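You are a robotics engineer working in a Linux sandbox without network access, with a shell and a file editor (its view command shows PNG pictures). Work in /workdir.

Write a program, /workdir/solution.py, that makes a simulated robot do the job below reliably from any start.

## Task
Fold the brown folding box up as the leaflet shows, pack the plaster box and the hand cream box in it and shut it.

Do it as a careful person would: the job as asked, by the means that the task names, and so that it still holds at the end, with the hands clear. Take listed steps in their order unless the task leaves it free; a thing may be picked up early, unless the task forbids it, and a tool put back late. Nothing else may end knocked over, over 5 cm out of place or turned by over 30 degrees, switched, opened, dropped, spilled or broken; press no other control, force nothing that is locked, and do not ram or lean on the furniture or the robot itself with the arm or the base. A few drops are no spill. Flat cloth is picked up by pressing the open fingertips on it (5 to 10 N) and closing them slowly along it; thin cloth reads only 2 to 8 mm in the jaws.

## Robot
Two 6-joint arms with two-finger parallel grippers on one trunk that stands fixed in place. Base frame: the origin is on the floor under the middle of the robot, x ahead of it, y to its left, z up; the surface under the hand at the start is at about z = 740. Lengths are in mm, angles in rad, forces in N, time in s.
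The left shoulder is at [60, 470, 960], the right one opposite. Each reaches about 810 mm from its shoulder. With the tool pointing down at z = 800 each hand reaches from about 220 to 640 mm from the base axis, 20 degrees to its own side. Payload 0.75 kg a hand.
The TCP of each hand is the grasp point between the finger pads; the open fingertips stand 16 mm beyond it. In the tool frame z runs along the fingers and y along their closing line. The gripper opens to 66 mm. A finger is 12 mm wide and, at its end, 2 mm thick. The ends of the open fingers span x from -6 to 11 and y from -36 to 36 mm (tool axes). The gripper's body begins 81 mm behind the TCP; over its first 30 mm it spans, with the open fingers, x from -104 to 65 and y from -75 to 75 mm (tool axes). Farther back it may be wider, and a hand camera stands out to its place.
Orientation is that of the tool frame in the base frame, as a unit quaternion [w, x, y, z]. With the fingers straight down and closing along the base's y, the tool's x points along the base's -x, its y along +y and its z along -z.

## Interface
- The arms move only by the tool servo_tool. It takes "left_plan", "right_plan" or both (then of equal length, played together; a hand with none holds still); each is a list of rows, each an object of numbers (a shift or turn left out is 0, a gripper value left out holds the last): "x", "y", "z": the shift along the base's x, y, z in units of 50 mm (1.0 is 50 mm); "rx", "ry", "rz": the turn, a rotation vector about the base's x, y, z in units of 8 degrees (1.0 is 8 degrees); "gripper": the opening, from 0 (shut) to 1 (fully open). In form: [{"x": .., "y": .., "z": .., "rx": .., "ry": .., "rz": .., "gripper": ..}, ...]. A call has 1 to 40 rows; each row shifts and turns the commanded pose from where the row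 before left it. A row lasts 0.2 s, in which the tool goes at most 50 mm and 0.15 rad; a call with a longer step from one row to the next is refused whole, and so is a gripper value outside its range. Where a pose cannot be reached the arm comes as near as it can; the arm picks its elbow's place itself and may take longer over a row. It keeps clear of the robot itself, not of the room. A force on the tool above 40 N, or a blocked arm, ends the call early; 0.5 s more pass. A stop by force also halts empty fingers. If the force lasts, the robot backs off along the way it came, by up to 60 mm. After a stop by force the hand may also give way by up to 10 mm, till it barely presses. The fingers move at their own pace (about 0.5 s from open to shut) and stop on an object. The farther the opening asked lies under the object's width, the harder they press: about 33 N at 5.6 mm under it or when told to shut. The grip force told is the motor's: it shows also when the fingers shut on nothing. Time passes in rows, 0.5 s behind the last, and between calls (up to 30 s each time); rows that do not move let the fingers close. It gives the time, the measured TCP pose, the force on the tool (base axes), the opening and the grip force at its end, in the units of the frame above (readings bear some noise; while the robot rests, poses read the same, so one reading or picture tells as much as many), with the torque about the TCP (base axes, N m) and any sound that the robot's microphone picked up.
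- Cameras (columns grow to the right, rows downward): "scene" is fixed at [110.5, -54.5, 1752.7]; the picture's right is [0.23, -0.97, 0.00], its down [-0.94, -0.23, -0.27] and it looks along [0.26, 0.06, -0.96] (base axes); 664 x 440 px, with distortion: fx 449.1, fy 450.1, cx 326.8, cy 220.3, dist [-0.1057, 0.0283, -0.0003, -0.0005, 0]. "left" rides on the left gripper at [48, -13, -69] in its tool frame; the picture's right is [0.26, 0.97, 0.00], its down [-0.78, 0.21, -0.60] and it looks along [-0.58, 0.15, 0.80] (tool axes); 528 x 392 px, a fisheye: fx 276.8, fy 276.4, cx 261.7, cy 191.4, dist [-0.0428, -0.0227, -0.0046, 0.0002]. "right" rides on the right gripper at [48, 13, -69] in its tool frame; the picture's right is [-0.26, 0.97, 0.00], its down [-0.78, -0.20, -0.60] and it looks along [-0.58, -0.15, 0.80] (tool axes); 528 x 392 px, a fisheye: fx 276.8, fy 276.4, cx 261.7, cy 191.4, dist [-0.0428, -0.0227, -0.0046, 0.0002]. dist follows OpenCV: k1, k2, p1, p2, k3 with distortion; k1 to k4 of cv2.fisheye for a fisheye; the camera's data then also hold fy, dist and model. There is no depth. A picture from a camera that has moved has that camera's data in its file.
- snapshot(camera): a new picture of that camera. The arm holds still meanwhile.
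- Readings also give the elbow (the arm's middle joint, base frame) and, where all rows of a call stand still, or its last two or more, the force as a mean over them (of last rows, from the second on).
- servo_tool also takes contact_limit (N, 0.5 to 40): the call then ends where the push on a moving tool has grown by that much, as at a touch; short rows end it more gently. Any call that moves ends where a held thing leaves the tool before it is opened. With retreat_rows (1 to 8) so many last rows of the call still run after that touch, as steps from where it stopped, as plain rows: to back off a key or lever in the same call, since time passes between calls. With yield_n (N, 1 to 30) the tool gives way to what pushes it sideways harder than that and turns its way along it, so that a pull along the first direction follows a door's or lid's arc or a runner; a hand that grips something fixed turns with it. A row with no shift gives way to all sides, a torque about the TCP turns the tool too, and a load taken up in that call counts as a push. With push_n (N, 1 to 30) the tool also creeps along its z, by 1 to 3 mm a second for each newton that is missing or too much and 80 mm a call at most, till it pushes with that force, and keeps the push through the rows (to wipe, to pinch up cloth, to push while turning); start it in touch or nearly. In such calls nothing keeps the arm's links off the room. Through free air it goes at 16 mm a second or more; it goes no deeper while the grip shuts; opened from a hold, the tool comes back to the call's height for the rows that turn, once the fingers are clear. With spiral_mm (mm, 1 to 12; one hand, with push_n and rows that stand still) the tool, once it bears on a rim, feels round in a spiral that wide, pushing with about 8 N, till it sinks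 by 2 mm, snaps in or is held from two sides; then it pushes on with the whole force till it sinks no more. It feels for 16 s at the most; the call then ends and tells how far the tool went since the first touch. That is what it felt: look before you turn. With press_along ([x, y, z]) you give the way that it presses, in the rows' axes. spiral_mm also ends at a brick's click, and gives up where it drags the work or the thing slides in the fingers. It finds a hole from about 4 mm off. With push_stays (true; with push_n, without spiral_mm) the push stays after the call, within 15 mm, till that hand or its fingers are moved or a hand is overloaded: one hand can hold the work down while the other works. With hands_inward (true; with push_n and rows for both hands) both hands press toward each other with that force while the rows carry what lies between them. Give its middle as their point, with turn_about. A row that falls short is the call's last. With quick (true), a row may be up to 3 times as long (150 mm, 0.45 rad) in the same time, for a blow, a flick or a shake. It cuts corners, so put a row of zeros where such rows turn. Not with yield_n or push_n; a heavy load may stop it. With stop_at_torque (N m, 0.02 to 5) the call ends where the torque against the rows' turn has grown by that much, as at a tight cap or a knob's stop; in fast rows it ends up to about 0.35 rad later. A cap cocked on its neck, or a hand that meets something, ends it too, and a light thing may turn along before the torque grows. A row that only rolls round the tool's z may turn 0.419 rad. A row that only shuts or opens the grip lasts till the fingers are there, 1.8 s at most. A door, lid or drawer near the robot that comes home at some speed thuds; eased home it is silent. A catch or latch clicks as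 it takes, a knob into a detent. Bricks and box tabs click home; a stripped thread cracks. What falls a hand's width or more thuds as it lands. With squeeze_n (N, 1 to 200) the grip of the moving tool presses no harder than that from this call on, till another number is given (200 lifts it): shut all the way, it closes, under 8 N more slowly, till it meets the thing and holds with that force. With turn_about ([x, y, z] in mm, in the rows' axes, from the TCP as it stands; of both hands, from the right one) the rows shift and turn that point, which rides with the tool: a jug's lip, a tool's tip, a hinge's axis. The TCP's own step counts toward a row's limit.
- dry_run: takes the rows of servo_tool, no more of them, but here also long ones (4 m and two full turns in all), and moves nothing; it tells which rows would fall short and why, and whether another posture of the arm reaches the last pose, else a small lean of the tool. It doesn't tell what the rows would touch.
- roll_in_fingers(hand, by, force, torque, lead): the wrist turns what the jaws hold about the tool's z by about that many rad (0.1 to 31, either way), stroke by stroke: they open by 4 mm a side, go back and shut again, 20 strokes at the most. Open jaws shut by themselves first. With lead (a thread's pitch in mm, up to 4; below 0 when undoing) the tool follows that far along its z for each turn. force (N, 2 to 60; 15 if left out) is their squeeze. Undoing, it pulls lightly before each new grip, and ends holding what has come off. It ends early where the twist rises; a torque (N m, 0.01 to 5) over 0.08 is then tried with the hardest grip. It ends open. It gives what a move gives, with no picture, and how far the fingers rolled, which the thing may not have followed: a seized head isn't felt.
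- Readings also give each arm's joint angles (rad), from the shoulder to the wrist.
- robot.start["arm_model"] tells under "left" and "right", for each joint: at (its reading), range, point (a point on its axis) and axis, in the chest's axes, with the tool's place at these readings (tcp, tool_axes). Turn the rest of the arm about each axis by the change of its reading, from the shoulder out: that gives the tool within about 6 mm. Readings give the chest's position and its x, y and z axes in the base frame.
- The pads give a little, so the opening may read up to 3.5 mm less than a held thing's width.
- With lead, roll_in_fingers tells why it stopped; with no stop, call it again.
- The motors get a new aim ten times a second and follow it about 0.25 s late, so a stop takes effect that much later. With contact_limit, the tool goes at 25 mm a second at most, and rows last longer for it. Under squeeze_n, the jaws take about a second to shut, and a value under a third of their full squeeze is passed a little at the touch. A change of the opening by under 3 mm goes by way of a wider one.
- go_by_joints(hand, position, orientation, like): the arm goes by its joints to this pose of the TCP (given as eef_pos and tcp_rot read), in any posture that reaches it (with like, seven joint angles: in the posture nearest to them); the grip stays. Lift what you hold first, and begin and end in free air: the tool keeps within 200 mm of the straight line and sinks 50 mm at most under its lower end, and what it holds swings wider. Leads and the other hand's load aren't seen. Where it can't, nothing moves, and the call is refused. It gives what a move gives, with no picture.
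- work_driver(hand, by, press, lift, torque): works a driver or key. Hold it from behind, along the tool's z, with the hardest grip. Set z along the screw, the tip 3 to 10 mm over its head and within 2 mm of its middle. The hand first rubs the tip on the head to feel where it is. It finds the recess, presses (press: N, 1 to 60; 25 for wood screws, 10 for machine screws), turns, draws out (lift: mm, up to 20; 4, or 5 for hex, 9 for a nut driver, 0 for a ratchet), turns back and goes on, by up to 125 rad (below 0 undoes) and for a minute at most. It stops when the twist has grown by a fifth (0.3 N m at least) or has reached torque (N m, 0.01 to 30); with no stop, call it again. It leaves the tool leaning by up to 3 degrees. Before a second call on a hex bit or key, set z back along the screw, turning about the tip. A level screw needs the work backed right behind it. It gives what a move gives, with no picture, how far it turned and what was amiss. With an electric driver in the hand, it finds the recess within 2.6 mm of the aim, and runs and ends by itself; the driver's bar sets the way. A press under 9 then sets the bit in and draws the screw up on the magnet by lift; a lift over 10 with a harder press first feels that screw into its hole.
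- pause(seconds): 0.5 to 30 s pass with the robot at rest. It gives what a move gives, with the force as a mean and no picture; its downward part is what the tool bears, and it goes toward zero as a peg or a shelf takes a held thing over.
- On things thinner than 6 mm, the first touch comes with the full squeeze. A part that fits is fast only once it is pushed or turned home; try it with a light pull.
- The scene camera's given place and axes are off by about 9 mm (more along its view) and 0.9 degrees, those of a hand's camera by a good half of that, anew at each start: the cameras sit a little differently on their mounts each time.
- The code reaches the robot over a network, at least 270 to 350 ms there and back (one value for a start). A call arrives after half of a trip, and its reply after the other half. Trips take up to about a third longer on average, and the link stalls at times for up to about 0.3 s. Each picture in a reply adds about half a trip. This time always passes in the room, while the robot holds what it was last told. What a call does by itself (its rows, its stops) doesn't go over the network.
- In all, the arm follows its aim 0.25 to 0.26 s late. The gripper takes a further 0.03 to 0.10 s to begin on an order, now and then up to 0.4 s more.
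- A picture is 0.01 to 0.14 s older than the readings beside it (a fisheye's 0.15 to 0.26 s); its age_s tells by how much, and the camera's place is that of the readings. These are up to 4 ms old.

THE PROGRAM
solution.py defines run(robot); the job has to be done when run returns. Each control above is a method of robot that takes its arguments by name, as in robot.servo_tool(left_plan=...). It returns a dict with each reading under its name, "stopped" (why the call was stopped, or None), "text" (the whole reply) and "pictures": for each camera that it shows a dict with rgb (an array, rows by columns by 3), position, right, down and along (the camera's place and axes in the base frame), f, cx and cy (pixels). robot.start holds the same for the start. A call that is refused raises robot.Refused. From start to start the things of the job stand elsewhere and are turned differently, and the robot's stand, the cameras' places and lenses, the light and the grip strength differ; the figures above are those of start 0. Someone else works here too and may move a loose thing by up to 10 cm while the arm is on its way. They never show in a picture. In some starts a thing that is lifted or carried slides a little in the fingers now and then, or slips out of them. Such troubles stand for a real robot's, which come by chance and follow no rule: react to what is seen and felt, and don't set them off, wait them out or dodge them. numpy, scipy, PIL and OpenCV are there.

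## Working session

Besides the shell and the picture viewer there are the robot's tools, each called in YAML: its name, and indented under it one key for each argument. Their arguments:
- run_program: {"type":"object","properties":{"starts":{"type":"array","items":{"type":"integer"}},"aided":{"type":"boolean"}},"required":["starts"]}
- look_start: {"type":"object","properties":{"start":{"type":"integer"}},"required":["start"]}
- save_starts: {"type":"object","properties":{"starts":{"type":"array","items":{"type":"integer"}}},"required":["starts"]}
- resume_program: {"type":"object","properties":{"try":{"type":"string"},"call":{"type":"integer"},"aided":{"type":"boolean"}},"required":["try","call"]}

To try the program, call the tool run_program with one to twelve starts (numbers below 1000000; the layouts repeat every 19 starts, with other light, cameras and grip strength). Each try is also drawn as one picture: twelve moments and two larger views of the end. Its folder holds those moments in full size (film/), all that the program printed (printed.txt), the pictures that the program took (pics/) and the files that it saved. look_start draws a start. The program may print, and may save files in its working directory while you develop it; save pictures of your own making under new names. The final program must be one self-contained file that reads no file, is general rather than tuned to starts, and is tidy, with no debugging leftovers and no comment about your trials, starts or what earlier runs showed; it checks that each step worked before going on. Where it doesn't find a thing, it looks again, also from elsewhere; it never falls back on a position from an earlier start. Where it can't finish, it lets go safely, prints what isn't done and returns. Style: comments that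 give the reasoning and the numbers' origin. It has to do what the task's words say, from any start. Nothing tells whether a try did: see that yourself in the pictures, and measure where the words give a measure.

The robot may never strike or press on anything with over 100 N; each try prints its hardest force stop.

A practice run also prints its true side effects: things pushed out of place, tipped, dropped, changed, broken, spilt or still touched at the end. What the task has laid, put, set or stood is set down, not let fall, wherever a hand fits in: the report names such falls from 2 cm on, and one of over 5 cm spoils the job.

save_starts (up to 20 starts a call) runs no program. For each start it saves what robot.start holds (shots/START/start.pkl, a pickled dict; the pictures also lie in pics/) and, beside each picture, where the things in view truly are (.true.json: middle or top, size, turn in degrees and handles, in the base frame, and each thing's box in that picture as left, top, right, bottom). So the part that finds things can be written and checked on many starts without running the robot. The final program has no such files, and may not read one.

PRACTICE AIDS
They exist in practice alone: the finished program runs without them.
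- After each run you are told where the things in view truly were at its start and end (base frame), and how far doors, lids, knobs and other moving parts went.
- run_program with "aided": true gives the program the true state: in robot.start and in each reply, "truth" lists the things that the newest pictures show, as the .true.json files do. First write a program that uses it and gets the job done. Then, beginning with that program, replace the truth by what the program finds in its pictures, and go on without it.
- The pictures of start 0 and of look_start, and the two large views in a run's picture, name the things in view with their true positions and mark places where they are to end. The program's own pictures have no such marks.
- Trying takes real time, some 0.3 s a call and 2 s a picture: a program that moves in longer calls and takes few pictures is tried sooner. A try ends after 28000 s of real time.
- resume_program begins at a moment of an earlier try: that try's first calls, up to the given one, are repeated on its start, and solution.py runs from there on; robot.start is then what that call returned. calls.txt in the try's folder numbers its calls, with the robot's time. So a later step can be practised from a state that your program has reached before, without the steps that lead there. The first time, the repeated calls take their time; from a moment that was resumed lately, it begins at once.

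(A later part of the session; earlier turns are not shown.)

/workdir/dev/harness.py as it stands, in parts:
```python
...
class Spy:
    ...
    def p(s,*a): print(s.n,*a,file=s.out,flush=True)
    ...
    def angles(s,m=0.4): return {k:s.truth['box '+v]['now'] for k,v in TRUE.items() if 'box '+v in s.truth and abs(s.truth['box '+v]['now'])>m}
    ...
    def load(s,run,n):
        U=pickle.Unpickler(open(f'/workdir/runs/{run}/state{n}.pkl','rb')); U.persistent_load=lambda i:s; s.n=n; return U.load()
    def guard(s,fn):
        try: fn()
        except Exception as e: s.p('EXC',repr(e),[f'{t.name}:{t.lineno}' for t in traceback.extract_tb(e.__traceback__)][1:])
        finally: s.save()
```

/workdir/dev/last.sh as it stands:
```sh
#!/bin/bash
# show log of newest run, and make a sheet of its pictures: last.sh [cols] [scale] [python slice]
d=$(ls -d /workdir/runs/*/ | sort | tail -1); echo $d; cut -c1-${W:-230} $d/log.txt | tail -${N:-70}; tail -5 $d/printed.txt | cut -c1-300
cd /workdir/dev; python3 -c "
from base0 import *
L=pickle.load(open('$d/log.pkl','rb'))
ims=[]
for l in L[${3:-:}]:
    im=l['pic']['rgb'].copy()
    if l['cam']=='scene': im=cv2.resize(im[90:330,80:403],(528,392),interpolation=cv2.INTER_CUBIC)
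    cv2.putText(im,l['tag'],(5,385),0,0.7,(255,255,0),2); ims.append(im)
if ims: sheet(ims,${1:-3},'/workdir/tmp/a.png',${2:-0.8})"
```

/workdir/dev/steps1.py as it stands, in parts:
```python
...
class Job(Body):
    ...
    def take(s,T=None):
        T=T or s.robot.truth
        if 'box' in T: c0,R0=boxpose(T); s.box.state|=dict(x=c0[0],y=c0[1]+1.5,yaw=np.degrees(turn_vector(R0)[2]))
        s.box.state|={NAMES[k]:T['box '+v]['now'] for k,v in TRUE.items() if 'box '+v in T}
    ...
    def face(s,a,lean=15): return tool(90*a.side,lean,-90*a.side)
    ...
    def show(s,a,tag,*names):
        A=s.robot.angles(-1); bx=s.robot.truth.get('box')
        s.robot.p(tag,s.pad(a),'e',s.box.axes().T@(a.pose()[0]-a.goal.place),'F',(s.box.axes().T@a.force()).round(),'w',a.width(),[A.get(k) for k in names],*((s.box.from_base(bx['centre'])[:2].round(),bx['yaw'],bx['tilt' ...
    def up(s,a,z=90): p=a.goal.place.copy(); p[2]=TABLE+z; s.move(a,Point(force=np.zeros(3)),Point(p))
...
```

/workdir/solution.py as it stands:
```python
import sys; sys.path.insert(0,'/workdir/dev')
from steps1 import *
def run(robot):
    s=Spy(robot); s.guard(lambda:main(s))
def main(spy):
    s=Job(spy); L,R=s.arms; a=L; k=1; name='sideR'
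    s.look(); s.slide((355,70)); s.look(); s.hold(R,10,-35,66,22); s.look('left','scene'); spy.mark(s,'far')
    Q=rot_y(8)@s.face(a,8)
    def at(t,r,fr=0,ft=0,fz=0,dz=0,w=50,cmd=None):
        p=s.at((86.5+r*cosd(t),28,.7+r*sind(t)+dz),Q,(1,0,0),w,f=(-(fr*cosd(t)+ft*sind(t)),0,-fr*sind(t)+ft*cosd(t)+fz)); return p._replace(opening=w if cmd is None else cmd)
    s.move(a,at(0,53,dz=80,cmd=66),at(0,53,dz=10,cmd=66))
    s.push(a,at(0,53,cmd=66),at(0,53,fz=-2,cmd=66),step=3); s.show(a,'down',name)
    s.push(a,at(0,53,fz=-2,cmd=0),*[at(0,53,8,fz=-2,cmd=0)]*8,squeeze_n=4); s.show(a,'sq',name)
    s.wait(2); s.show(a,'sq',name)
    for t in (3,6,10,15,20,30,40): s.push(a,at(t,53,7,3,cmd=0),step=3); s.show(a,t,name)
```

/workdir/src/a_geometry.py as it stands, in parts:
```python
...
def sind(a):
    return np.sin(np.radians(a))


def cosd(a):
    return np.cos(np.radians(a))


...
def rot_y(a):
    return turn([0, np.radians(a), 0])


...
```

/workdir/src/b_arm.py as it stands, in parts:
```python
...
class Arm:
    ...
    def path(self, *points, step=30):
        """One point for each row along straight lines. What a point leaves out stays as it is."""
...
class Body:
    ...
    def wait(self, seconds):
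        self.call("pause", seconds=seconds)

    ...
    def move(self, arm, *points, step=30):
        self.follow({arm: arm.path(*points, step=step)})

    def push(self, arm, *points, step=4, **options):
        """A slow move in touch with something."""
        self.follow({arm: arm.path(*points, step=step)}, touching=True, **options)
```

View /workdir/start0/pics/000_scene.png

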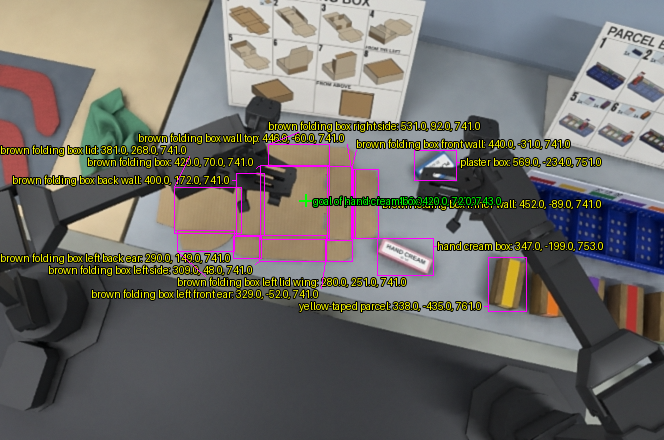

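```bash
cd /workdir && cat dev/base0.py dev/vis0.py dev/t8.py dev/kin0.py; cat runs/023_start9/solution.py; ls runs/025_start9 runs/025_start9/film; cat runs/025_start9/log.txt; cat runs/024_start9/log.txt
```

```text
import numpy as np, cv2, pickle, time, json
from scipy.spatial.transform import Rotation as Rot
np.set_printoptions(precision=1,suppress=True,linewidth=200)
def rv(v): return Rot.from_rotvec(v).as_matrix()
def logR(R): return Rot.from_matrix(R).as_rotvec()
def Rx(d): return rv([np.radians(d),0,0])
def Ry(d): return rv([0,np.radians(d),0])
def Rz(d): return rv([0,0,np.radians(d)])
DOWN=np.diag([-1.,1,-1])
def q2R(q): return Rot.from_quat([q[1],q[2],q[3],q[0]]).as_matrix()
H=('left','right')
class Bot:
    def __init__(s,robot):
        s.r=robot; s.last=robot.start; s.log=[]; s.out=open('log.txt','w')
        if 'left_eef_pos' not in s.last: s.last=robot.pause(seconds=0.5)
        s.cmd={h:s.pose(h) for h in H}
    def p(s,*a): print(*a,file=s.out,flush=True)
    def pose(s,h): return np.array(s.last[h+'_eef_pos'],float), q2R(s.last[h+'_tcp_rot'])
    def force(s,h): return np.array(s.last[h+'_contact_force'])
    def move(s,left=None,right=None,step=30,turn=0.14,**kw):
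        plans={}
        for h,path in (('left',left),('right',right)):
            if path is None: continue
            if isinstance(path,tuple): path=[path]
            p,R=s.cmd[h]; rows=[]
            for w in path:
                p1=p if w[0] is None else np.array(w[0],float); R1=R if w[1] is None else w[1]
                d=p1-p; v=logR(R1@R.T)
                n=max(1,int(np.ceil(max(np.linalg.norm(d)/step,np.linalg.norm(v)/turn))))
                row=dict(zip(('x','y','z','rx','ry','rz'),map(float,np.r_[d/n/50,np.degrees(v)/n/8])))
                if len(w)>2 and w[2] is not None: row['gripper']=float(w[2])
                rows+=[row]*n; p,R=p1,R1
            plans[h]=rows; s.cmd[h]=(p,R)
        n=max(map(len,plans.values()))
        for h in plans: plans[h]+=[{}]*(n-len(plans[h]))
        for i in range(0,n,40):
            s.last=s.r.servo_tool(**{h+'_plan':v[i:i+40] for h,v in plans.items()},**kw)
            if s.last['stopped']:
                s.p('STOP',s.last['stopped'])
                for h in plans: s.cmd[h]=s.pose(h)
                return False
        return True
    def snap(s,c,tag=''):
        r=s.r.snapshot(camera=c)
        s.log.append(dict(cam=c,tag=tag,pic=r['pictures'][c],truth=r.get('truth'),read={k:v for k,v in s.last.items() if k not in('pictures','truth')},cmd=dict(s.cmd)))
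        s.truth={t['name'].replace('brown folding ',''):t for t in r.get('truth') or []}
        return r['pictures'][c]
    def angles(s): return {k[4:]:t['now'] for k,t in s.truth.items() if 'now' in t and abs(t['now'])>0.4}
    def save(s): pickle.dump(s.log,open('log.pkl','wb'))
def camR(c): return np.array([c['right'],c['down'],c['along']],float).T
def project(c,P,pos=None,R=None):
    pos=c['position'] if pos is None else pos; R=camR(c) if R is None else R
    q=(np.asarray(P,float)-pos)@R; k=c['dist']
    if c['model']=='fisheye':
        r=np.hypot(q[...,0],q[...,1])+1e-9; t=np.arctan2(r,q[...,2]); t=np.minimum(t,1.4); t2=t*t
        td=t*(1+t2*(k[0]+t2*(k[1]+t2*(k[2]+t2*k[3])))); x=q[...,0]*td/r; y=q[...,1]*td/r
    else:
        a=q[...,0]/q[...,2]; b=q[...,1]/q[...,2]; r2=a*a+b*b; g=1+r2*(k[0]+r2*(k[1]+r2*k[4]))
        x=a*g+2*k[2]*a*b+k[3]*(r2+2*a*a); y=b*g+k[2]*(r2+2*b*b)+2*k[3]*a*b
    return np.stack([c['cx']+c['f']*x,c['cy']+c['fy']*y],-1)
def sheet(ims,cols,path,scale=1):
    h=max(i.shape[0] for i in ims); w=max(i.shape[1] for i in ims)
    rows=-(-len(ims)//cols); S=np.zeros((rows*h,cols*w,3),np.uint8)
    for k,i in enumerate(ims): S[k//cols*h:k//cols*h+i.shape[0],k%cols*w:k%cols*w+i.shape[1]]=i
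    if scale!=1: S=cv2.resize(S,None,fx=scale,fy=scale,interpolation=cv2.INTER_AREA if scale<1 else cv2.INTER_CUBIC)
    cv2.imwrite(path,S[...,::-1])
from kin0 import *
# name: parent, hinge point, hinge axis, outline (flat coords), indices of outline edges that are free cuts
def _panels():
    P={}
    P['floor']=(None,None,None,[(-86.5,-76.5),(86.5,-76.5),(86.5,76.5),(-86.5,76.5)],[])
    P['front']=('floor',(0,-76.5),(-1,0),[(87.5,-76.5),(87.5,-129.5),(-87.5,-129.5),(-87.5,-76.5)],[0,2])
    P['top']=('front',(0,-129.5),(-1,0),[(85,-129.5),(85,-136.5),(-85,-136.5),(-85,-129.5)],[])
    P['inner']=('top',(0,-136.5),(-1,0),[(84.5,-136.5),(81.5,-186.5),(65,-186.5),(63,-189.5),(32,-189.5),(30,-186.5),(-30,-186.5),(-32,-189.5),(-63,-189.5),(-65,-186.5),(-81.5,-186.5),(-84.5,-136.5)],[0,1,3,5,7,9,10])
    P['back']=('floor',(0,76.5),(1,0),[(85,76.5),(85,129.5),(-85,129.5),(-85,76.5)],[0,2])
    P['lid']=('back',(0,129.5),(1,0),[(82.3,129.5),(82.3,273),(-82.3,273),(-82.3,129.5)],[])
    P['flap']=('lid',(0,273),(1,0),[(77,273),(65,318),(-65,318),(-77,273)],[0,1,2])
    for n,s in (('L',-1),('R',1)):
        m=lambda pts:[(s*x,y) for x,y in pts]
        P['side'+n]=('floor',(s*86.5,0),(0,-s),m([(86.5,-73.2),(139.5,-73.2),(139.5,73.2),(86.5,73.2)]),[1])
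        for e,t in (('fear',-1),('bear',1)):
            P[e+n]=('side'+n,(s*113.5,t*73.2),(t,0),m([(90,t*73.2),(90,t*132.5),(126.5,t*132.5),(138,t*113),(138,t*73.2)]),[0,1,2,3])
        P['wing'+n]=('lid',(s*82.3,200),(0,-s),m([(82.3,136),(94,141),(106,152),(118,169),(127,188),(127,249),(82.3,265)]),[0,1,2,3,4,5])
    return P
PANELS=_panels(); HINGES=[k for k in PANELS if k!='floor']
TRUE={'front':'front wall','top':'wall top','inner':'inner wall','back':'back wall','lid':'lid','flap':'lid flap','sideL':'left side','sideR':'right side','fearL':'left front ear','fearR':'right front ear','bearL':'left back ear','bearR':'right back ear','wingL':'left lid wing','wingR':'right lid wing'}
def frames(ang):
    F={'floor':(np.eye(3),np.zeros(3))}
    for k in HINGES:
        par,pt,ax=PANELS[k][:3]; R=rv(np.r_[ax,0]*np.radians(ang.get(k,0))); pt=np.r_[pt,0.]
        Rp,tp=F[par]; F[k]=(Rp@R,tp+Rp@(pt-R@pt))
    return F
def flat_samples(step=6):
    pts=[];nrm=[];kind=[];tag=[]
    def add(a,b,n,k,t):
        a=np.array(a,float);b=np.array(b,float);L=np.linalg.norm(b-a);m=max(1,int((L-3)/step))
        for i in range(m): pts.append(a+(b-a)*(1.5+(i+.5)/m*(L-3))/L); nrm.append(n); kind.append(k); tag.append(t)
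    for k,(par,pt,ax,poly,free) in PANELS.items():
        poly=np.array(poly,float); sg=np.sign(cv2.contourArea(poly.astype(np.float32),True))
        for i in free:
            if k in('front','back') or (k[1:4]=='ear' and i==0): continue
            a,b=poly[i],poly[(i+1)%len(poly)]; d=(b-a)/np.linalg.norm(b-a); add(a,b,sg*np.array([d[1],-d[0]]),0,(k,i))
        if par and k not in('top','inner'): add(poly[-1],poly[0],np.array([ax[1],ax[0]],float),1,(k,-1))
    return np.c_[pts,np.zeros(len(pts))],np.c_[nrm,np.zeros(len(pts))],np.array(kind),tag
FS=flat_samples()
def feats(c):
    if 'F' not in c:
        im=cv2.GaussianBlur(c['rgb'].astype(np.float32),(0,0),0.7)
        c['F']=np.dstack([im[...,0]-im[...,2],im.mean(2)])
    return c['F']
def measure(c,pos,R,c0,R0,rng_px,creases=True):
    P,N,K,_=FS; P=P@R0.T+c0; N=N@R0.T
    facing=(((pos-P)*N).sum(1)>0)&(K==0)
    P=P+np.where(facing,-1.5,1.5)[:,None]*[0,0,1]
    u=project(c,P,pos,R); t=project(c,P+np.cross(N,[0,0,1]),pos,R)-u; n=np.c_[t[:,1],-t[:,0]]; n/=np.linalg.norm(n,axis=1)[:,None]+1e-9
    sc=((project(c,P+N,pos,R)-u)*n).sum(1); n*=np.sign(sc)[:,None]; sc=abs(sc)
    h,w=c['rgb'].shape[:2]
    ok=(u[:,0]>4)&(u[:,0]<w-5)&(u[:,1]>4)&(u[:,1]<h-5)&(((P-pos)@R[:,2])>0.4*np.linalg.norm(P-pos,axis=1))
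    M=16; s=np.arange(-rng_px*2-M,rng_px*2+M+1)*0.5
    g=(u[:,None]+s[None,:,None]*n[:,None]).astype(np.float32)
    pr=cv2.remap(feats(c),g[...,0],g[...,1],cv2.INTER_LINEAR); ch,lu=pr[...,0],pr[...,1]
    sh=lambda a,k:a[:,M+k:a.shape[1]-M+k]
    nc=ch/(lu+10)
    clear=np.minimum.reduce([sh(lu,k) for k in(-10,-6,6,10)])>55
    e=(sh(ch,-2)-sh(ch,2))/(sh(lu,-6)+10)*((sh(nc,-6)>0.25)&(sh(nc,-6)-sh(nc,6)>0.2)&clear)
    score=e.copy()
    wd=np.clip(np.round(sc*4*2),4,14).astype(int)
    ls=cv2.GaussianBlur(lu,(9,1),2)
    for k in np.unique(wd):
        m=(K==1)&(wd==k)
        score[m]=((np.minimum(sh(ls,-k),sh(ls,k))*0.3+0.35*(sh(ls,-k)+sh(ls,k))-sh(ls,0))/(sh(ls,0)+10)*((sh(nc,-k)>0.25)&(sh(nc,k)>0.25)&clear))[m]*2*creases
    ss=s[M:-M]; i=np.argmax(score*(1-0.3*(ss/rng_px)**2),1); a=np.arange(len(i)); ok&=(i>0)&(i<len(ss)-1)&(score[a,i]>0.08); i=np.clip(i,1,len(ss)-2)
    l,m,r=score[a,i-1],score[a,i],score[a,i+1]; ok&=(l>0)&(r>0)
    d=ss[i]+np.clip(0.25*(l-r)/np.minimum(l-2*m+r,-1e-6),-.5,.5)
    return P[ok],(u+n*d[:,None])[ok],n[ok],np.flatnonzero(ok),sc[ok]
def fitcam(c,c0,R0,pos=None,R=None):
    p0=np.array(c['position'] if pos is None else pos,float); Rc=camR(c) if R is None else R; x=np.zeros(6); sig=np.r_[[8]*3,[0.05]*3]
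    for rng_px in (36,24,16,10,6,4,3,3):
        P,u,n,idx,sc=measure(c,p0+x[:3],rv(x[3:])@Rc,c0,R0,rng_px,rng_px<=10)
        if len(P)<25: return None
        f=lambda x:((project(c,P,p0+x[:3],rv(x[3:])@Rc)-u)*n).sum(1)
        for it in range(4):
            r=f(x); J=np.stack([(f(x+np.eye(6)[k]*sig[k]*1e-3)-r)*1e3 for k in range(6)],1)
            s=rng_px/5; w=1/(1+(r/s)**2)/(s*s*3)
            A=J.T@(J*w[:,None])+np.eye(6); x=x-sig*np.linalg.solve(A,J.T@(w*r)+x/sig)
    r=f(x)
    return dict(pos=p0+x[:3],R=rv(x[3:])@Rc,P=P,u=u,n=n,idx=idx,r=r,sc=sc,sd=np.sqrt(np.diag(np.linalg.inv(A)))*sig)
from vis0 import *
import sys
from scipy.optimize import least_squares
run=sys.argv[1]
L=pickle.load(open(f'../runs/{run}/log.pkl','rb')); T=pickle.load(open(f'../runs/{run}/touch.pkl','rb'))
DQ9={'left':np.radians([1.08,0.97,-1.09,-3.42,0.95,0.22]),'right':np.radians([-0.7,-0.82,0.75,2.86,-0.53,1.66])}
def grav(h,q):
    p,R,pts,ax=fk(h,q,True)
    ms=[((pts[1]+pts[2])/2*0.7+0.3*pts[2],0.8,2),(pts[2]*0.6+pts[3]*0.4,0.75,3),(pts[3]+R[:,2]*85-R[:,0]*15,0.75,6)]
    return np.array([sum(ax[j]@np.cross(c-pts[j],[0,0,-9.81e-3*m]) for c,m,n in ms if j<n) for j in range(6)])
for h in ('left','right'):
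    V=[l for l in L if l['cam']==h]; c0,R0=boxpose([t for l in V for t in l['truth']]); pre=[]
    for l in V:
        c=l['pic']; p=np.array(l['read'][h+'_eef_pos']); R=q2R(l['read'][h+'_tcp_rot']); q=ik(h,p,R); t=R.T@(c['position']-p); Rm=R.T@camR(c)
        p1,R1=fk(h,q+DQ9[h]); f=fitcam(c,c0,R0,p1+R1@t,R1@Rm); print(len(f['r']),'%.2f'%np.median(abs(f['r'])),end=' | ')
        pre.append((q,t,Rm,grav(h,q),f))
    print()
    def model(x,q,mode): return fk(h,q+np.radians(x[:6]+(mode&1)*x[12:18]*np.tanh(grav(h,q)/0.03)+(mode>>1)*x[18:24]*grav(h,q)))
    def res(x,mode):
        out=[]
        for q,t,Rm,g,f in pre:
            p,R=model(x,q,mode); B=Rz(x[26]); p=c0+B@(p-c0)+[x[24],x[25],0]; R=B@R
            Rc=R@rv(np.radians(x[9:12]))@Rm; pc=p+R@(t+x[6:9]); tip=Rm.T@(np.array([0,0,100])-t)
            out.append(np.r_[pc+Rc@tip-f['pos']-f['R']@tip,3*np.degrees(logR(Rc@f['R'].T))])
        return np.array(out)
    sig=np.r_[[2]*6,[4]*3,[.5]*3,[.5]*6,[.5]*6,[.5,.5,.2]]*2
    for mode in range(4):
        s=least_squares(lambda x:np.r_[res(x,mode).ravel(),x/sig],np.zeros(27),loss='soft_l1'); r=res(s.x,mode); x=s.x
        with np.printoptions(precision=2): print(h,mode,'rms',np.sqrt((r**2).mean(0)),'off',x[:6],'cam',x[6:12],'\n  bl',x[12:18],'sag',x[18:24],x[24:])
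        o=[]
        for hh,k,out in T:
            if hh!=h: continue
            for q,F in out:
                if F[2]>5: break
            p,R=model(x,q,mode); o.append('%.1f(%.0f)'%(min((p+R@[a,0,16])[2] for a in (-2,8))-743,F[2]))
        print('  touch',*o)
    for hh,k,out in T[:14:3]:
        if hh==h: print(k,[(round(float((lambda p,R:p+R@[3,0,16])(*model(x,q,mode))[2]-743),1),float(F[2])) for q,F in out])
from base0 import *
SIGN={'left':-1,'right':1}
def rz(a): c,s=np.cos(a),np.sin(a); return np.array([[c,-s,0],[s,c,0],[0,0,1.]])
def ry(a): c,s=np.cos(a),np.sin(a); return np.array([[c,0,s],[0,1.,0],[-s,0,c]])
def shoulder(h): return np.array([60,-470*SIGN[h],960.])
def q6(read,h): return np.array(read[h+'_joint angles'])[[0,1,3,4,5,6]]
def fk(h,q,full=False):
    s=SIGN[h]; S=shoulder(h); R1=rz(s*q[0]); R2=R1@ry(q[1]); E=S+R2@[59.55,0,300]
    R3=R2@ry(q[2]); W=E+R3[:,2]*300; R4=R3@rz(s*q[3]); R5=R4@ry(q[4]); R=R5@rz(s*q[5]); p=W+R[:,2]*199.7
    if full: return p,R,np.array([S,S,E,W,W,W]),np.array([s*R1[:,2],R1[:,1],R1[:,1],s*R3[:,2],R4[:,1],s*R[:,2]])
    return p,R
def ik(h,p,R):
    s=SIGN[h]; w=np.asarray(p)-R[:,2]*199.7-shoulder(h); d=np.linalg.norm(w); a=np.hypot(59.55,300); b=300
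    if d>a+b-1: return None
    az=np.arctan2(w[1],w[0]); pol=np.arctan2(np.hypot(*w[:2]),w[2])
    q2=pol-np.arccos((a*a+d*d-b*b)/(2*a*d))-np.arctan2(59.55,300)
    f=pol+np.arccos((b*b+d*d-a*a)/(2*b*d))
    M=(rz(az)@ry(f)).T@R
    return np.array([s*az,q2,f-q2,s*np.arctan2(M[1,2],M[0,2]),np.arccos(M[2,2]),s*np.arctan2(M[2,1],-M[2,0])])
def reach(h,p,R): return np.linalg.norm(np.asarray(p)-R[:,2]*199.7-shoulder(h))
def tool(yaw,tilt=0,toward=0):
    """fingers point down, leaned by tilt toward azimuth `toward`; yaw 0 = closing along y, camera on the -x side"""
    return Rz(toward)@Ry(-tilt)@Rz(yaw-toward)@DOWN
def boxpose(truth):
    T={t['name'].replace('brown folding ',''):t for t in truth} if isinstance(truth,list) else truth
    loc={'box back wall':(0,76.5),'box front wall':(0,-76.5),'box left side':(-86.5,0),'box right side':(86.5,0)}
    A=[0j];B=[complex(*T['box']['centre'][:2])]
    for k in loc:
        if k in T: A.append(complex(*loc[k]));B.append(complex(*T[k]['pivot'][:2]))
    flat=all(abs(t.get('now',0))<1 for t in T.values())
    loc={'box lid':(0,201.4),'box inner wall':(0,-162.5),'box left side':(-113,0),'box right side':(113,0),'box back wall':(0,103.3),'box front wall':(0,-103.3),'box left back ear':(-113,102.5),'box left front ear':(-113,-102.5),'box right back ear':(113,102.5),'box right front ear':(113,-102.5),'box left lid wing':(-102.5,204.5)}
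    if flat:
        for k in loc:
            if k in T: A.append(complex(*loc[k]));B.append(complex(*T[k]['centre'][:2]))
    A=np.array(A);B=np.array(B)
    r=np.sum((B-B.mean())*np.conj(A-A.mean()))+3000*np.exp(1j*np.radians(T['box']['yaw'])); r/=abs(r); t=B.mean()-r*A.mean()
    return np.array([t.real,t.imag,741.5]),Rz(np.degrees(np.angle(r)))
import sys; sys.path.insert(0,'/workdir/dev')
from harness import *
from b_arm import *
def run(robot):
    s=Spy(robot); s.guard(lambda:main(s))
def main(s):
    b=Body(s); L,R=b.arms; s.snapshot(camera='scene'); c0,R0=boxpose(s.truth); c0[2]=740
    L.offsets=np.radians([1.08,0.97,-1.09,-3.42,0.95,0.22]); R.offsets=np.radians([-0.7,-0.82,0.75,2.86,-0.53,1.66]); L.restart(); R.restart()
    c0=np.array([384,20,740.]); T=[]
    for a in (R,L):
        k=a.side; o=L if a is R else R
        b.move(o,Point(np.array([330,380*o.side,1000.]),tool(0)))
        for (x,y,z),yaw,lean,ry in (((-40,80,200),0,0,0),((0,0,120),90,15,0),((80,40,60),90,20,8),((-80,40,60),90,15,-8),((0,40,100),-90,5,0),((0,180,150),-90,30,0),((-30,120,130),0,35,0),((0,30,50),-90,15,0),((0,60,100),40,0,-15)):
            b.move(a,Point(c0+[x,k*y,z],rot_y(ry)@tool(k*yaw,lean,-90*k),66),Point(),Point()); s.snapshot(camera=a.name)
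        for (x,y),yaw,lean,ry in (((0,40),90,0,0),((80,60),90,15,0),((-60,60),90,15,0),((0,60),0,0,0),((0,60),-90,0,0),((0,60),-90,20,0),((0,60),0,25,0)):
            Q=rot_y(ry)@tool(k*yaw,lean,-90*k); b.move(a,Point(c0+[x,k*y,40],Q,0),Point(c0+[x,k*y,14])); out=[]
            for z in (8,4,0,-4,-8):
                b.push(a,Point(c0+[x,k*y,z])); out.append((a.read_joints(),a.force()))
            T.append((a.name,(x,y,yaw,lean),out)); b.move(a,Point(c0+[x,k*y,40])); s.p(a.name,a.pose()[0]-a.goal.place,np.degrees(a.bias[:6]),round(a.bias[6],2))
        b.move(a,Point(c0+[0,k*100,200],None,66))
    pickle.dump(T,open('touch.pkl','wb'))
runs/025_start9:
calls.txt
film
film.png
log.pkl
log.txt
pics
printed.txt
solution.py
state11.pkl

runs/025_start9/film:
00_0s.png
01_2s.png
02_8s.png
03_13s.png
04_15s.png
05_22s.png
06_22s.png
07_25s.png
08_37s.png
09_42s.png
10_48s.png
11_50s.png
2 LOOK {'x': 421.8, 'y': 67.3, 'yaw': 3.6}
4 hold [-1.5 51.5  2.9] e [-1.5  1.5 -1. ] F [ 0. -3. 17.] w 65.9 [] [ 1. -2.] 4.0 0
5 slid [-2.2 52.   3.8] e [-2.2  2.  -0.2] F [ 4. -2.  6.] w 65.9 [] [11. -4.] 3.0 0
7 LOOK {'x': 362.3, 'y': 67.3, 'yaw': 2.9}
9 hold [  8.2 -32.9   5.7] e [-1.8  2.1  1.7] F [ 4.  6. 23.] w 66.4 [] [1. 1.] 3.0 0
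11 LOOK {'x': 363.1, 'y': 69.9, 'yaw': 3.1}
11 MARK far
13 down [137.4  29.8   1.2] e [-2.1  1.6  0.9] F [-6.  4. 11.] w 64.8 [0.1] [-0. -2.] 3.0 0
14 sq [144.   35.   -1.3] e [ 4.5  6.5 -1.8] F [12.  4.  5.] w 24.4 [0.1] [-5. -2.] 5.0 0
15 sq [143.9  35.   -1.4] e [ 4.3  6.6 -1.8] F [11.  3.  5.] w 24.2 [0.1] [-5. -2.] 5.0 0
16 3 [144.1  35.4  -0. ] e [ 4.6  6.7 -3.2] F [ 9.  5. -3.] w 23.9 [1.7] [-5. -2.] 5.0 0
17 6 [144.3  35.    2.5] e [ 5.1  6.4 -3.5] F [12.  2. -3.] w 23.7 [4.2] [-5. -2.] 5.0 0
18 10 [143.7  34.9   5.1] e [ 4.9  6.3 -4.5] F [12.  1. -3.] w 23.8 [7.1] [-5. -2.] 5.0 0
19 15 [142.2  35.6   9.4] e [ 4.5  7.  -4.6] F [13.  3. -3.] w 24.2 [12.0] [-5. -2.] 5.0 0
20 20 [126.   22.1  12.4] e [-10.2  -6.   -5.6] F [ 3. -3. -1.] w 22.4 [0.0] [-6. -2.] 5.0 0
21 30 [118.4  22.5  18.3] e [-13.8  -5.4  -7.9] F [ 5. -3. -2.] w 0.1 [0.0] [-6. -2.] 5.0 0
22 40 [113.8  22.9  23.7] e [-13.1  -5.  -10. ] F [ 5. -4. -1.] w 0.1 [0.0] [-6. -2.] 5.0 0
2 LOOK {'x': 421.8, 'y': 67.3, 'yaw': 3.6}
4 hold [-1.6 51.4  2.9] e [-1.6  1.4 -1. ] F [-0. -2. 14.] w 65.9 [] [ 0. -2.] 4.0 0
5 slid [ 1.5 53.1  3.5] e [ 1.5  3.1 -0.5] F [ 1.  5. 15.] w 65.9 [] [7. 0.] 1.0 0
7 LOOK {'x': 389.0, 'y': 18.7, 'yaw': 0.7}
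9 hold [ -2.2 -26.    5. ] e [-2.2  2.   1. ] F [ 2.  4. 20.] w 46.7 [] [2. 2.] 1.0 0
11 LOOK {'x': 390.5, 'y': 22.4, 'yaw': 1.0}
11 MARK sides
13 push [-139.6   33.8   -3.2] e [-0.1  5.4 -4.3] F [-9.  4.  3.] w 65.9 [-0.0] [ 0. -1.] 1.0 0
14 5 [-138.5   33.4    2.6] e [ 0.8  4.8 -3.2] F [-8.  3. -4.] w 65.9 [5.8] [ 1. -2.] 1.0 0
15 10 [-137.3   32.7    6.8] e [ 1.4  3.9 -3.3] F [-6.  3. -4.] w 65.9 [10.7] [ 1. -3.] 1.0 0
16 20 [-134.9   32.5   15.8] e [ 1.4  3.9 -3.2] F [-7.  3. -4.] w 65.9 [20.7] [ 2. -3.] 1.0 0
17 30 [-131.3   32.2   23.5] e [ 1.1  3.7 -4. ] F [-7.  3. -3.] w 65.9 [29.8] [ 2. -3.] 1.0 0
18 40 [-126.2   32.3   31.6] e [ 0.9  3.7 -3.4] F [-6.  3. -2.] w 65.9 [40.5] [ 2. -3.] 1.0 0
19 rest [-149.1   29.5    4.6] e [-0.5  1.3 -0.7] F [ 1. -1.  0.] w 65.9 [15.8] [ 2. -3.] 1.0 0
20 under [-100.    27.4   43. ] e [-0.3 -1.   0.3] F [-4.  3.  1.] w 65.9 [74.4] [ 2. -3.] 1.0 0
21 over [-62.6  29.6  27.1] e [-2.3  1.4 -4.5] F [-7.  5.  6.] w 65.9 [135.6] [ 2. -3.] 1.0 0
22 held [-61.7  29.4  27. ] e [-1.4  1.2 -4.6] F [-6.  3.  7.] w 65.9 [136.4] [ 2. -3.] 1.0 0
23 off [-85.9  26.9  91.7] e [ 0.6 -1.1  0.5] F [ 0.  1. -2.] w 65.9 [80.5] [ 2. -3.] 1.0 0
25 LOOK {'near side': 80.5, 'near front ear': -1.0, 'near back ear': -1.0, 'x': 392.8, 'y': 20.5, 'yaw': 0.7}
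27 push [138.8  25.9   1.1] e [-0.7 -2.5  0.1] F [ 9. -2.  4.] w 66.1 [0.3] [ 0. -2.] 1.0 0
28 5 [136.6  25.4   1.2] e [-2.6 -3.1 -4. ] F [ 5. -1. -2.] w 66.1 [0.5] [ 0. -2.] 1.0 0
29 10 [136.1  25.8   5.4] e [-2.6 -2.6 -4.5] F [13. -4. -2.] w 66.1 [4.8] [-1. -1.] 1.0 0
30 20 [123.9  18.   15.5] e [-12.3  -9.7  -2.7] F [-2.  1. -2.] w 66.1 [0.0] [-2. -1.] 1.0 0
31 30 [119.3  19.   16.8] e [-13.   -8.9  -9.8] F [ 6. -4. -1.] w 66.1 [0.0] [-2. -1.] 1.0 0
32 40 [113.4  19.9  22. ] e [-13.5  -8.1 -11.9] F [ 6. -5. -1.] w 66.1 [0.0] [-2. -1.] 1.0 0
32 EXC OutOfReach('the left hand cannot reach [508.  53. 749.]') ['<lambda>:4', 'main:8', 'side:41', 'move:230', 'path:108', 'joints_for:100']
```

```bash
cd /workdir && python3 -c "
import json,glob
f=sorted(glob.glob('shots/9/pics/*scene*.true.json'))
print(f)
d=json.load(open(f[0]))
for t in (d if isinstance(d,list) else d.get('things',d)): print(t)
"
```

```text
['shots/9/pics/000_scene.true.json']
{'name': 'brown folding box', 'centre': [422.0, 66.0, 741.0], 'size': [173.0, 153.0, 3.0], 'yaw': 4.0, 'tilt': 0, 'foot_top_z': [740.0, 743.0], 'box': [221, 198, 307, 291]}
{'name': 'plaster box', 'centre': [495.0, -320.0, 751.0], 'size': [88.0, 52.0, 22.0], 'yaw': -171.0, 'tilt': 0, 'foot_top_z': [740.0, 762.0], 'box': [447, 220, 469, 232]}
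{'name': 'brown folding box inside', 'top': [422.0, 68.0, 743.0], 'size': [146.0, 116.0], 'yaw': 4.0}
{'name': 'hand cream box', 'centre': [576.0, -211.0, 753.0], 'size': [118.0, 34.0, 26.0], 'yaw': 147.0, 'tilt': 0, 'foot_top_z': [740.0, 766.0], 'box': [383, 169, 429, 222]}
{'name': 'brown folding box inner wall', 'centre': [432.0, -96.0, 741.0], 'handles': [[433.0, -114.0, 741.0]], 'moves': 'turns', 'axis': [-1.0, -0.06, 0.0], 'pivot': [431.0, -70.0, 741.0], 'now': -0.0, 'shut_open': [90.0, 0.0], 'box': [325, 212, 360, 294]}
{'name': 'brown folding box left side', 'centre': [309.0, 59.0, 741.0], 'moves': 'turns', 'axis': [-0.06, 1.0, 0.0], 'pivot': [335.0, 60.0, 741.0], 'now': -0.0, 'shut_open': [90.0, 0.0], 'box': [217, 281, 295, 316]}
{'name': 'brown folding box left back ear', 'centre': [302.0, 161.0, 741.0], 'handles': [[311.0, 184.0, 741.0]], 'moves': 'turns', 'axis': [1.0, 0.06, 0.0], 'pivot': [304.0, 132.0, 741.0], 'now': 0.0, 'shut_open': [90.0, 0.0], 'box': [189, 278, 222, 306]}
{'name': 'brown folding box wall top', 'centre': [430.0, -67.0, 741.0], 'moves': 'turns', 'axis': [-1.0, -0.06, 0.0], 'pivot': [430.0, -63.0, 741.0], 'now': -0.0, 'shut_open': [90.0, 0.0], 'box': [322, 212, 335, 293]}
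{'name': 'brown folding box back wall', 'centre': [415.0, 169.0, 741.0], 'moves': 'turns', 'axis': [1.0, 0.06, 0.0], 'pivot': [417.0, 142.0, 741.0], 'now': -0.0, 'shut_open': [90.0, 0.0], 'box': [195, 197, 235, 281]}
{'name': 'brown folding box left front ear', 'centre': [316.0, -44.0, 741.0], 'handles': [[328.0, -66.0, 741.0]], 'moves': 'turns', 'axis': [-1.0, -0.06, 0.0], 'pivot': [313.0, -14.0, 741.0], 'now': -0.0, 'shut_open': [90.0, 0.0], 'box': [291, 292, 323, 318]}
{'name': 'brown folding box front wall', 'centre': [428.0, -37.0, 741.0], 'moves': 'turns', 'axis': [-1.0, -0.06, 0.0], 'pivot': [427.0, -11.0, 741.0], 'now': -0.0, 'shut_open': [90.0, 0.0], 'box': [295, 207, 333, 295]}
{'name': 'brown folding box left lid wing', 'centre': [307.0, 263.0, 741.0], 'handles': [[289.0, 275.0, 741.0]], 'moves': 'turns', 'axis': [-0.06, 1.0, 0.0], 'pivot': [327.0, 262.0, 741.0], 'now': 0.0, 'shut_open': [90.0, 0.0], 'box': [141, 270, 193, 294]}
{'name': 'yellow-taped parcel', 'centre': [388.0, -435.0, 761.0], 'size': [54.0, 104.0, 42.0], 'yaw': -93.0, 'tilt': 0, 'foot_top_z': [740.0, 782.0], 'box': [498, 274, 527, 320]}
{'name': 'brown folding box lid', 'centre': [409.0, 267.0, 741.0], 'moves': 'turns', 'axis': [1.0, 0.06, 0.0], 'pivot': [413.0, 195.0, 741.0], 'now': 0.0, 'shut_open': [90.0, 0.0], 'box': [139, 190, 197, 276]}
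{'name': 'brown folding box right side', 'centre': [535.0, 73.0, 741.0], 'moves': 'turns', 'axis': [0.06, -1.0, 0.0], 'pivot': [508.0, 71.0, 741.0], 'now': -0.0, 'shut_open': [90.0, 0.0], 'box': [235, 176, 308, 207]}
{'name': 'brown folding box right back ear', 'centre': [528.0, 175.0, 741.0], 'handles': [[522.0, 198.0, 741.0]], 'moves': 'turns', 'axis': [1.0, 0.06, 0.0], 'pivot': [531.0, 146.0, 741.0], 'now': 0.0, 'shut_open': [90.0, 0.0], 'box': [215, 175, 240, 198]}
```

```bash
cd /workdir && cat > solution.py <<'EOF'
import sys; sys.path.insert(0,'/workdir/dev')
from steps1 import *
def run(robot):
    s=Spy(robot); s.guard(lambda:main(s))
def main(spy):
    s=spy.load('025_start9',11); L,R=s.arms; a=L; k=1; name='sideR'
    def at(t,r,fr=0,ft=0,fz=0,dz=0,l=8):
        return s.at((86.5+r*cosd(t),28,.7+r*sind(t)+dz),rot_y(l)@s.face(a,8),(1,0,0),f=(-(fr*cosd(t)+ft*sind(t)),0,-fr*sind(t)+ft*cosd(t)+fz))
    s.move(a,at(0,60,dz=80),at(0,60,dz=10))
    for top in (10,13,20):
        s.push(a,at(0,60),at(0,60,fz=-2),at(0,53,9,fz=-2),step=3); s.show(a,'push',name)
        s.push(a,*[at(t,53,9,3) for t in np.linspace(3,top,4)],step=3); s.show(a,'lift',name)
        s.wait(6); s.show(a,'held',name)
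        s.push(a,at(2,53,8),step=2); s.show(a,'lowered',name)
        s.push(a,at(2,60)); s.show(a,'off',name)
EOF
```

```text
(no output)
```

resume_program:
  try: "025_start9"
  call: 11
  aided: true

```text
start 9: the program ran to its end; ended at 72 s after 16 calls; force stops 0; side effects: order box is still touched; picture: runs/026_start9/film.png
truly, at the start (base frame, mm): brown folding box middle [422.0, 66.0, 741.0], turned 4.0 degrees; plaster box middle [495.0, -320.0, 751.0], turned -171.0 degrees; brown folding box inside top [422.0, 68.0, 743.0], turned 4.0 degrees; hand cream box middle [576.0, -211.0, 753.0], turned 147.0 degrees; brown folding box inner wall middle [432.0, -96.0, 741.0], turned to -0.0 degrees (shut 90.0, open 0.0); brown folding box left side middle [309.0, 59.0, 741.0], turned to -0.0 degrees (shut 90.0, open 0.0); brown folding box left back ear middle [302.0, 161.0, 741.0], turned to 0.0 degrees (shut 90.0, open 0.0); brown folding box wall top middle [430.0, -67.0, 741.0], turned to -0.0 degrees (shut 90.0, open 0.0); brown folding box back wall middle [415.0, 169.0, 741.0], turned to -0.0 degrees (shut 90.0, open 0.0); brown folding box left front ear middle [316.0, -44.0, 741.0], turned to -0.0 degrees (shut 90.0, open 0.0); brown folding box front wall middle [428.0, -37.0, 741.0], turned to -0.0 degrees (shut 90.0, open 0.0); brown folding box left lid wing middle [307.0, 263.0, 741.0], turned to 0.0 degrees (shut 90.0, open 0.0); yellow-taped parcel middle [388.0, -435.0, 761.0], turned -93.0 degrees; brown folding box lid middle [409.0, 267.0, 741.0], turned to 0.0 degrees (shut 90.0, open 0.0); brown folding box right side middle [535.0, 73.0, 741.0], turned to -0.0 degrees (shut 90.0, open 0.0); brown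 folding box right back ear middle [528.0, 175.0, 741.0], turned to 0.0 degrees (shut 90.0, open 0.0)
truly, at the end (base frame, mm): brown folding box middle [357.0, 69.0, 741.0], turned 5.0 degrees; plaster box middle [495.0, -320.0, 751.0], turned -171.0 degrees; brown folding box inside top [357.0, 71.0, 743.0], turned 5.0 degrees; hand cream box middle [576.0, -211.0, 753.0], turned 147.0 degrees; brown folding box right side middle [470.0, 79.0, 741.0], turned to 0.0 degrees (shut 90.0, open 0.0); brown folding box front wall middle [367.0, -34.0, 741.0], turned to 0.0 degrees (shut 90.0, open 0.0); brown folding box right back ear middle [461.0, 181.0, 742.0], turned to 0.1 degrees (shut 90.0, open 0.0); brown folding box wall top middle [370.0, -64.0, 742.0], turned to 0.0 degrees (shut 90.0, open 0.0); brown folding box inner wall middle [372.0, -93.0, 742.0], turned to 0.0 degrees (shut 90.0, open 0.0); brown folding box right front ear middle [479.0, -23.0, 742.0], turned to 0.1 degrees (shut 90.0, open 0.0); brown folding box left side middle [245.0, 58.0, 742.0], turned to 0.3 degrees (shut 90.0, open 0.0); brown folding box left front ear middle [254.0, -44.0, 742.0], turned to 0.0 degrees (shut 90.0, open 0.0); brown folding box back wall middle [348.0, 172.0, 741.0], turned to 0.0 degrees (shut 90.0, open 0.0); brown folding box right lid wing middle [440.0, 282.0, 742.0], turned to 0.1 degrees (shut 90.0, open 0.0); brown folding box left back ear middle [235.0, 161.0, 742.0], turned to 0.1 degrees (shut 90.0, open 0.0); brown folding box lid middle [339.0, 269.0, 742.0], turned to -0.0 degrees (shut 90.0, open 0.0)
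truly, parts that move: brown folding box inner wall turns from 90 (shut) to 0 (open) degrees: -0 at the start, -0 to -0 on the way, 0 at the end; brown folding box left side turns from 90 (shut) to 0 (open) degrees: -0 at the start, -0 to 0.3 on the way, 0.3 at the end; brown folding box left back ear turns from 90 (shut) to 0 (open) degrees: 0 at the start, 0 to 0.1 on the way, 0.1 at the end; brown folding box wall top turns from 90 (shut) to 0 (open) degrees: -0 at the start, -0 to -0 on the way, 0 at the end; brown folding box back wall turns from 90 (shut) to 0 (open) degrees: -0 at the start, -0 to 0.1 on the way, 0 at the end; brown folding box left front ear turns from 90 (shut) to 0 (open) degrees: -0 at the start, -0 to -0 on the way, 0 at the end; brown folding box front wall turns from 90 (shut) to 0 (open) degrees: -0 at the start, -0 to -0 on the way, 0 at the end; brown folding box left lid wing turns from 90 (shut) to 0 (open) degrees: 0 at the start, 0 to 0 on the way, -0 at the end
```

```bash
cd /workdir && dev/last.sh
```

```text
/workdir/runs/026_start9/
13 push [137.1  28.    0.6] e [-2.4 -0.4  0.3] F [10. -0.  3.] w 66.0 [0.1] [-0. -2.] 3.0 0
14 lift [135.5  28.5   5.9] e [-3.2 -0.  -3.5] F [12. -3. -3.] w 66.0 [6.0] [-1. -2.] 3.0 0
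15 held [134.4  28.6   7. ] e [-4.2  0.1 -2.3] F [11. -0. -3.] w 66.0 [7.1] [-2. -2.] 4.0 0
16 lowered [134.7  28.4   0.4] e [-4.7  0.1 -1.5] F [1. 6. 7.] w 66.0 [-0.0] [-2. -2.] 4.0 0
17 off [141.7  26.7   0.2] e [-4.7 -1.4 -2.2] F [-6.  4.  3.] w 65.5 [0.0] [-2. -2.] 4.0 0
18 push [135.1  25.2   0.2] e [-4.4 -3.1  0.1] F [ 8. -1.  4.] w 66.2 [0.0] [-2. -2.] 4.0 0
19 lift [133.   26.7   8.3] e [-5.1 -1.6 -3.6] F [10.  1. -1.] w 66.2 [8.4] [-3. -2.] 4.0 0
20 held [132.4  27.1   9.7] e [-5.6 -1.1 -2.2] F [ 8.  1. -3.] w 66.2 [10.0] [-3. -2.] 4.0 0
21 lowered [126.5  20.9   2.6] e [-12.8  -7.1   1.1] F [-8.  8. 11.] w 65.1 [-0.1] [-3. -2.] 4.0 0
22 off [141.4  24.8   0.3] e [-5.  -3.  -2.1] F [-5.  2.  3.] w 66.0 [0.0] [-3. -2.] 4.0 0
23 push [133.5  23.7   0.4] e [-5.9 -4.6  0.3] F [ 8. -3.  3.] w 65.9 [0.0] [-3. -2.] 4.0 0
24 lift [129.9  26.8  12.7] e [-6.4 -1.4 -5.5] F [13. -3. -3.] w 65.9 [13.0] [-5. -1.] 5.0 0
25 held [118.3  19.3  14. ] e [-17.8  -8.5  -3.7] F [ 2. -1. -1.] w 65.9 [0.0] [-6. -1.] 5.0 0
26 lowered [123.1  17.    2.7] e [-16.2 -10.8   1.3] F [-9.  7. 13.] w 64.8 [-0.1] [-6. -1.] 5.0 0
27 off [140.6  23.9   0.3] e [-5.8 -3.8 -2.2] F [-5.  1.  2.] w 65.7 [0.0] [-6. -1.] 5.0 0
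```

```bash
cd /workdir && cat > solution.py <<'EOF'
import sys; sys.path.insert(0,'/workdir/dev')
from steps1 import *
def run(robot):
    s=Spy(robot); s.guard(lambda:main(s))
def main(spy):
    s=spy.load('025_start9',11); L,R=s.arms; a=L; k=1; name='sideR'
    for l,m,N,Z in ((0,0,6,-8),(0,0,9,-8),(-3,0,7,-3),(4,0,7,-8),(15,0,6,-3),(0,15,7,-8)):
        def at(t,r,fr=0,ft=0,fz=0,dz=0):
            return s.at((86.5+r*cosd(t),28,r*sind(t)+dz),rot_y(l)@s.face(a,m),(1,0,0),f=(-(fr*cosd(t)+ft*sind(t)),0,-fr*sind(t)+ft*cosd(t)+fz))
        spy.p('--',l,m,N,Z); s.take()
        s.move(a,at(0,58,dz=40),at(0,58,dz=10))
        s.push(a,at(0,58),at(0,58,fz=-2),at(0,53,N,fz=-2),at(0,53,N,fz=Z),step=3); s.show(a,'push',name)
        s.push(a,*[at(t,53,N,3) for t in np.linspace(3,14,4)],step=3); s.show(a,'lift',name)
        s.push(a,*[at(t,53,N,3) for t in np.linspace(18,30,3)],step=5); s.show(a,'lift',name)
        ok=spy.angles().get(name,0)>15
        s.move(a,at(30,62)); s.show(a,'off',name)
        if ok: s.push(a,at(0,45,dz=30),at(0,45,dz=3,fz=-8)); s.wait(5); s.up(a,40)
EOF
```

```text
(no output)
```

resume_program:
  try: "025_start9"
  call: 11
  aided: true

```text
start 9: the program ran to its end; ended at 86 s after 30 calls; force stops 0; side effects: order box is still touched; picture: runs/027_start9/film.png
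truly, at the start (base frame, mm): brown folding box middle [422.0, 66.0, 741.0], turned 4.0 degrees; plaster box middle [495.0, -320.0, 751.0], turned -171.0 degrees; brown folding box inside top [422.0, 68.0, 743.0], turned 4.0 degrees; hand cream box middle [576.0, -211.0, 753.0], turned 147.0 degrees; brown folding box inner wall middle [432.0, -96.0, 741.0], turned to -0.0 degrees (shut 90.0, open 0.0); brown folding box left side middle [309.0, 59.0, 741.0], turned to -0.0 degrees (shut 90.0, open 0.0); brown folding box left back ear middle [302.0, 161.0, 741.0], turned to 0.0 degrees (shut 90.0, open 0.0); brown folding box wall top middle [430.0, -67.0, 741.0], turned to -0.0 degrees (shut 90.0, open 0.0); brown folding box back wall middle [415.0, 169.0, 741.0], turned to -0.0 degrees (shut 90.0, open 0.0); brown folding box left front ear middle [316.0, -44.0, 741.0], turned to -0.0 degrees (shut 90.0, open 0.0); brown folding box front wall middle [428.0, -37.0, 741.0], turned to -0.0 degrees (shut 90.0, open 0.0); brown folding box left lid wing middle [307.0, 263.0, 741.0], turned to 0.0 degrees (shut 90.0, open 0.0); yellow-taped parcel middle [388.0, -435.0, 761.0], turned -93.0 degrees; brown folding box lid middle [409.0, 267.0, 741.0], turned to 0.0 degrees (shut 90.0, open 0.0); brown folding box right side middle [535.0, 73.0, 741.0], turned to -0.0 degrees (shut 90.0, open 0.0); brown folding box right back ear middle [528.0, 175.0, 741.0], turned to 0.0 degrees (shut 90.0, open 0.0)
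truly, at the end (base frame, mm): brown folding box middle [360.0, 68.0, 741.0], turned 4.0 degrees; plaster box middle [495.0, -320.0, 751.0], turned -171.0 degrees; brown folding box inside top [360.0, 70.0, 743.0], turned 4.0 degrees; hand cream box middle [576.0, -211.0, 753.0], turned 147.0 degrees; brown folding box right side middle [473.0, 77.0, 742.0], turned to 0.3 degrees (shut 90.0, open 0.0); brown folding box front wall middle [368.0, -35.0, 742.0], turned to 0.0 degrees (shut 90.0, open 0.0); brown folding box right back ear middle [465.0, 179.0, 742.0], turned to 0.1 degrees (shut 90.0, open 0.0); brown folding box wall top middle [370.0, -64.0, 742.0], turned to 0.0 degrees (shut 90.0, open 0.0); brown folding box inner wall middle [372.0, -94.0, 742.0], turned to 0.0 degrees (shut 90.0, open 0.0); brown folding box right front ear middle [480.0, -25.0, 742.0], turned to 0.0 degrees (shut 90.0, open 0.0); brown folding box left side middle [247.0, 60.0, 742.0], turned to 0.3 degrees (shut 90.0, open 0.0); brown folding box left front ear middle [255.0, -42.0, 742.0], turned to 0.0 degrees (shut 90.0, open 0.0); brown folding box back wall middle [352.0, 171.0, 742.0], turned to 0.1 degrees (shut 90.0, open 0.0); brown folding box right lid wing middle [447.0, 280.0, 742.0], turned to 0.1 degrees (shut 90.0, open 0.0); brown folding box left back ear middle [240.0, 162.0, 742.0], turned to 0.1 degrees (shut 90.0, open 0.0); brown folding box lid middle [345.0, 269.0, 742.0], turned to -0.1 degrees (shut 90.0, open 0.0)
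truly, parts that move: brown folding box inner wall turns from 90 (shut) to 0 (open) degrees: -0 at the start, -0 to -0 on the way, 0 at the end; brown folding box left side turns from 90 (shut) to 0 (open) degrees: -0 at the start, -0 to 0.3 on the way, 0.3 at the end; brown folding box left back ear turns from 90 (shut) to 0 (open) degrees: 0 at the start, 0 to 0.1 on the way, 0.1 at the end; brown folding box wall top turns from 90 (shut) to 0 (open) degrees: -0 at the start, -0 to -0 on the way, 0 at the end; brown folding box back wall turns from 90 (shut) to 0 (open) degrees: -0 at the start, -0 to 0.1 on the way, 0.1 at the end; brown folding box left front ear turns from 90 (shut) to 0 (open) degrees: -0 at the start, -0 to -0 on the way, 0 at the end; brown folding box front wall turns from 90 (shut) to 0 (open) degrees: -0 at the start, -0 to -0 on the way, 0 at the end; brown folding box left lid wing turns from 90 (shut) to 0 (open) degrees: 0 at the start, 0 to 0 on the way, -0 at the end
```

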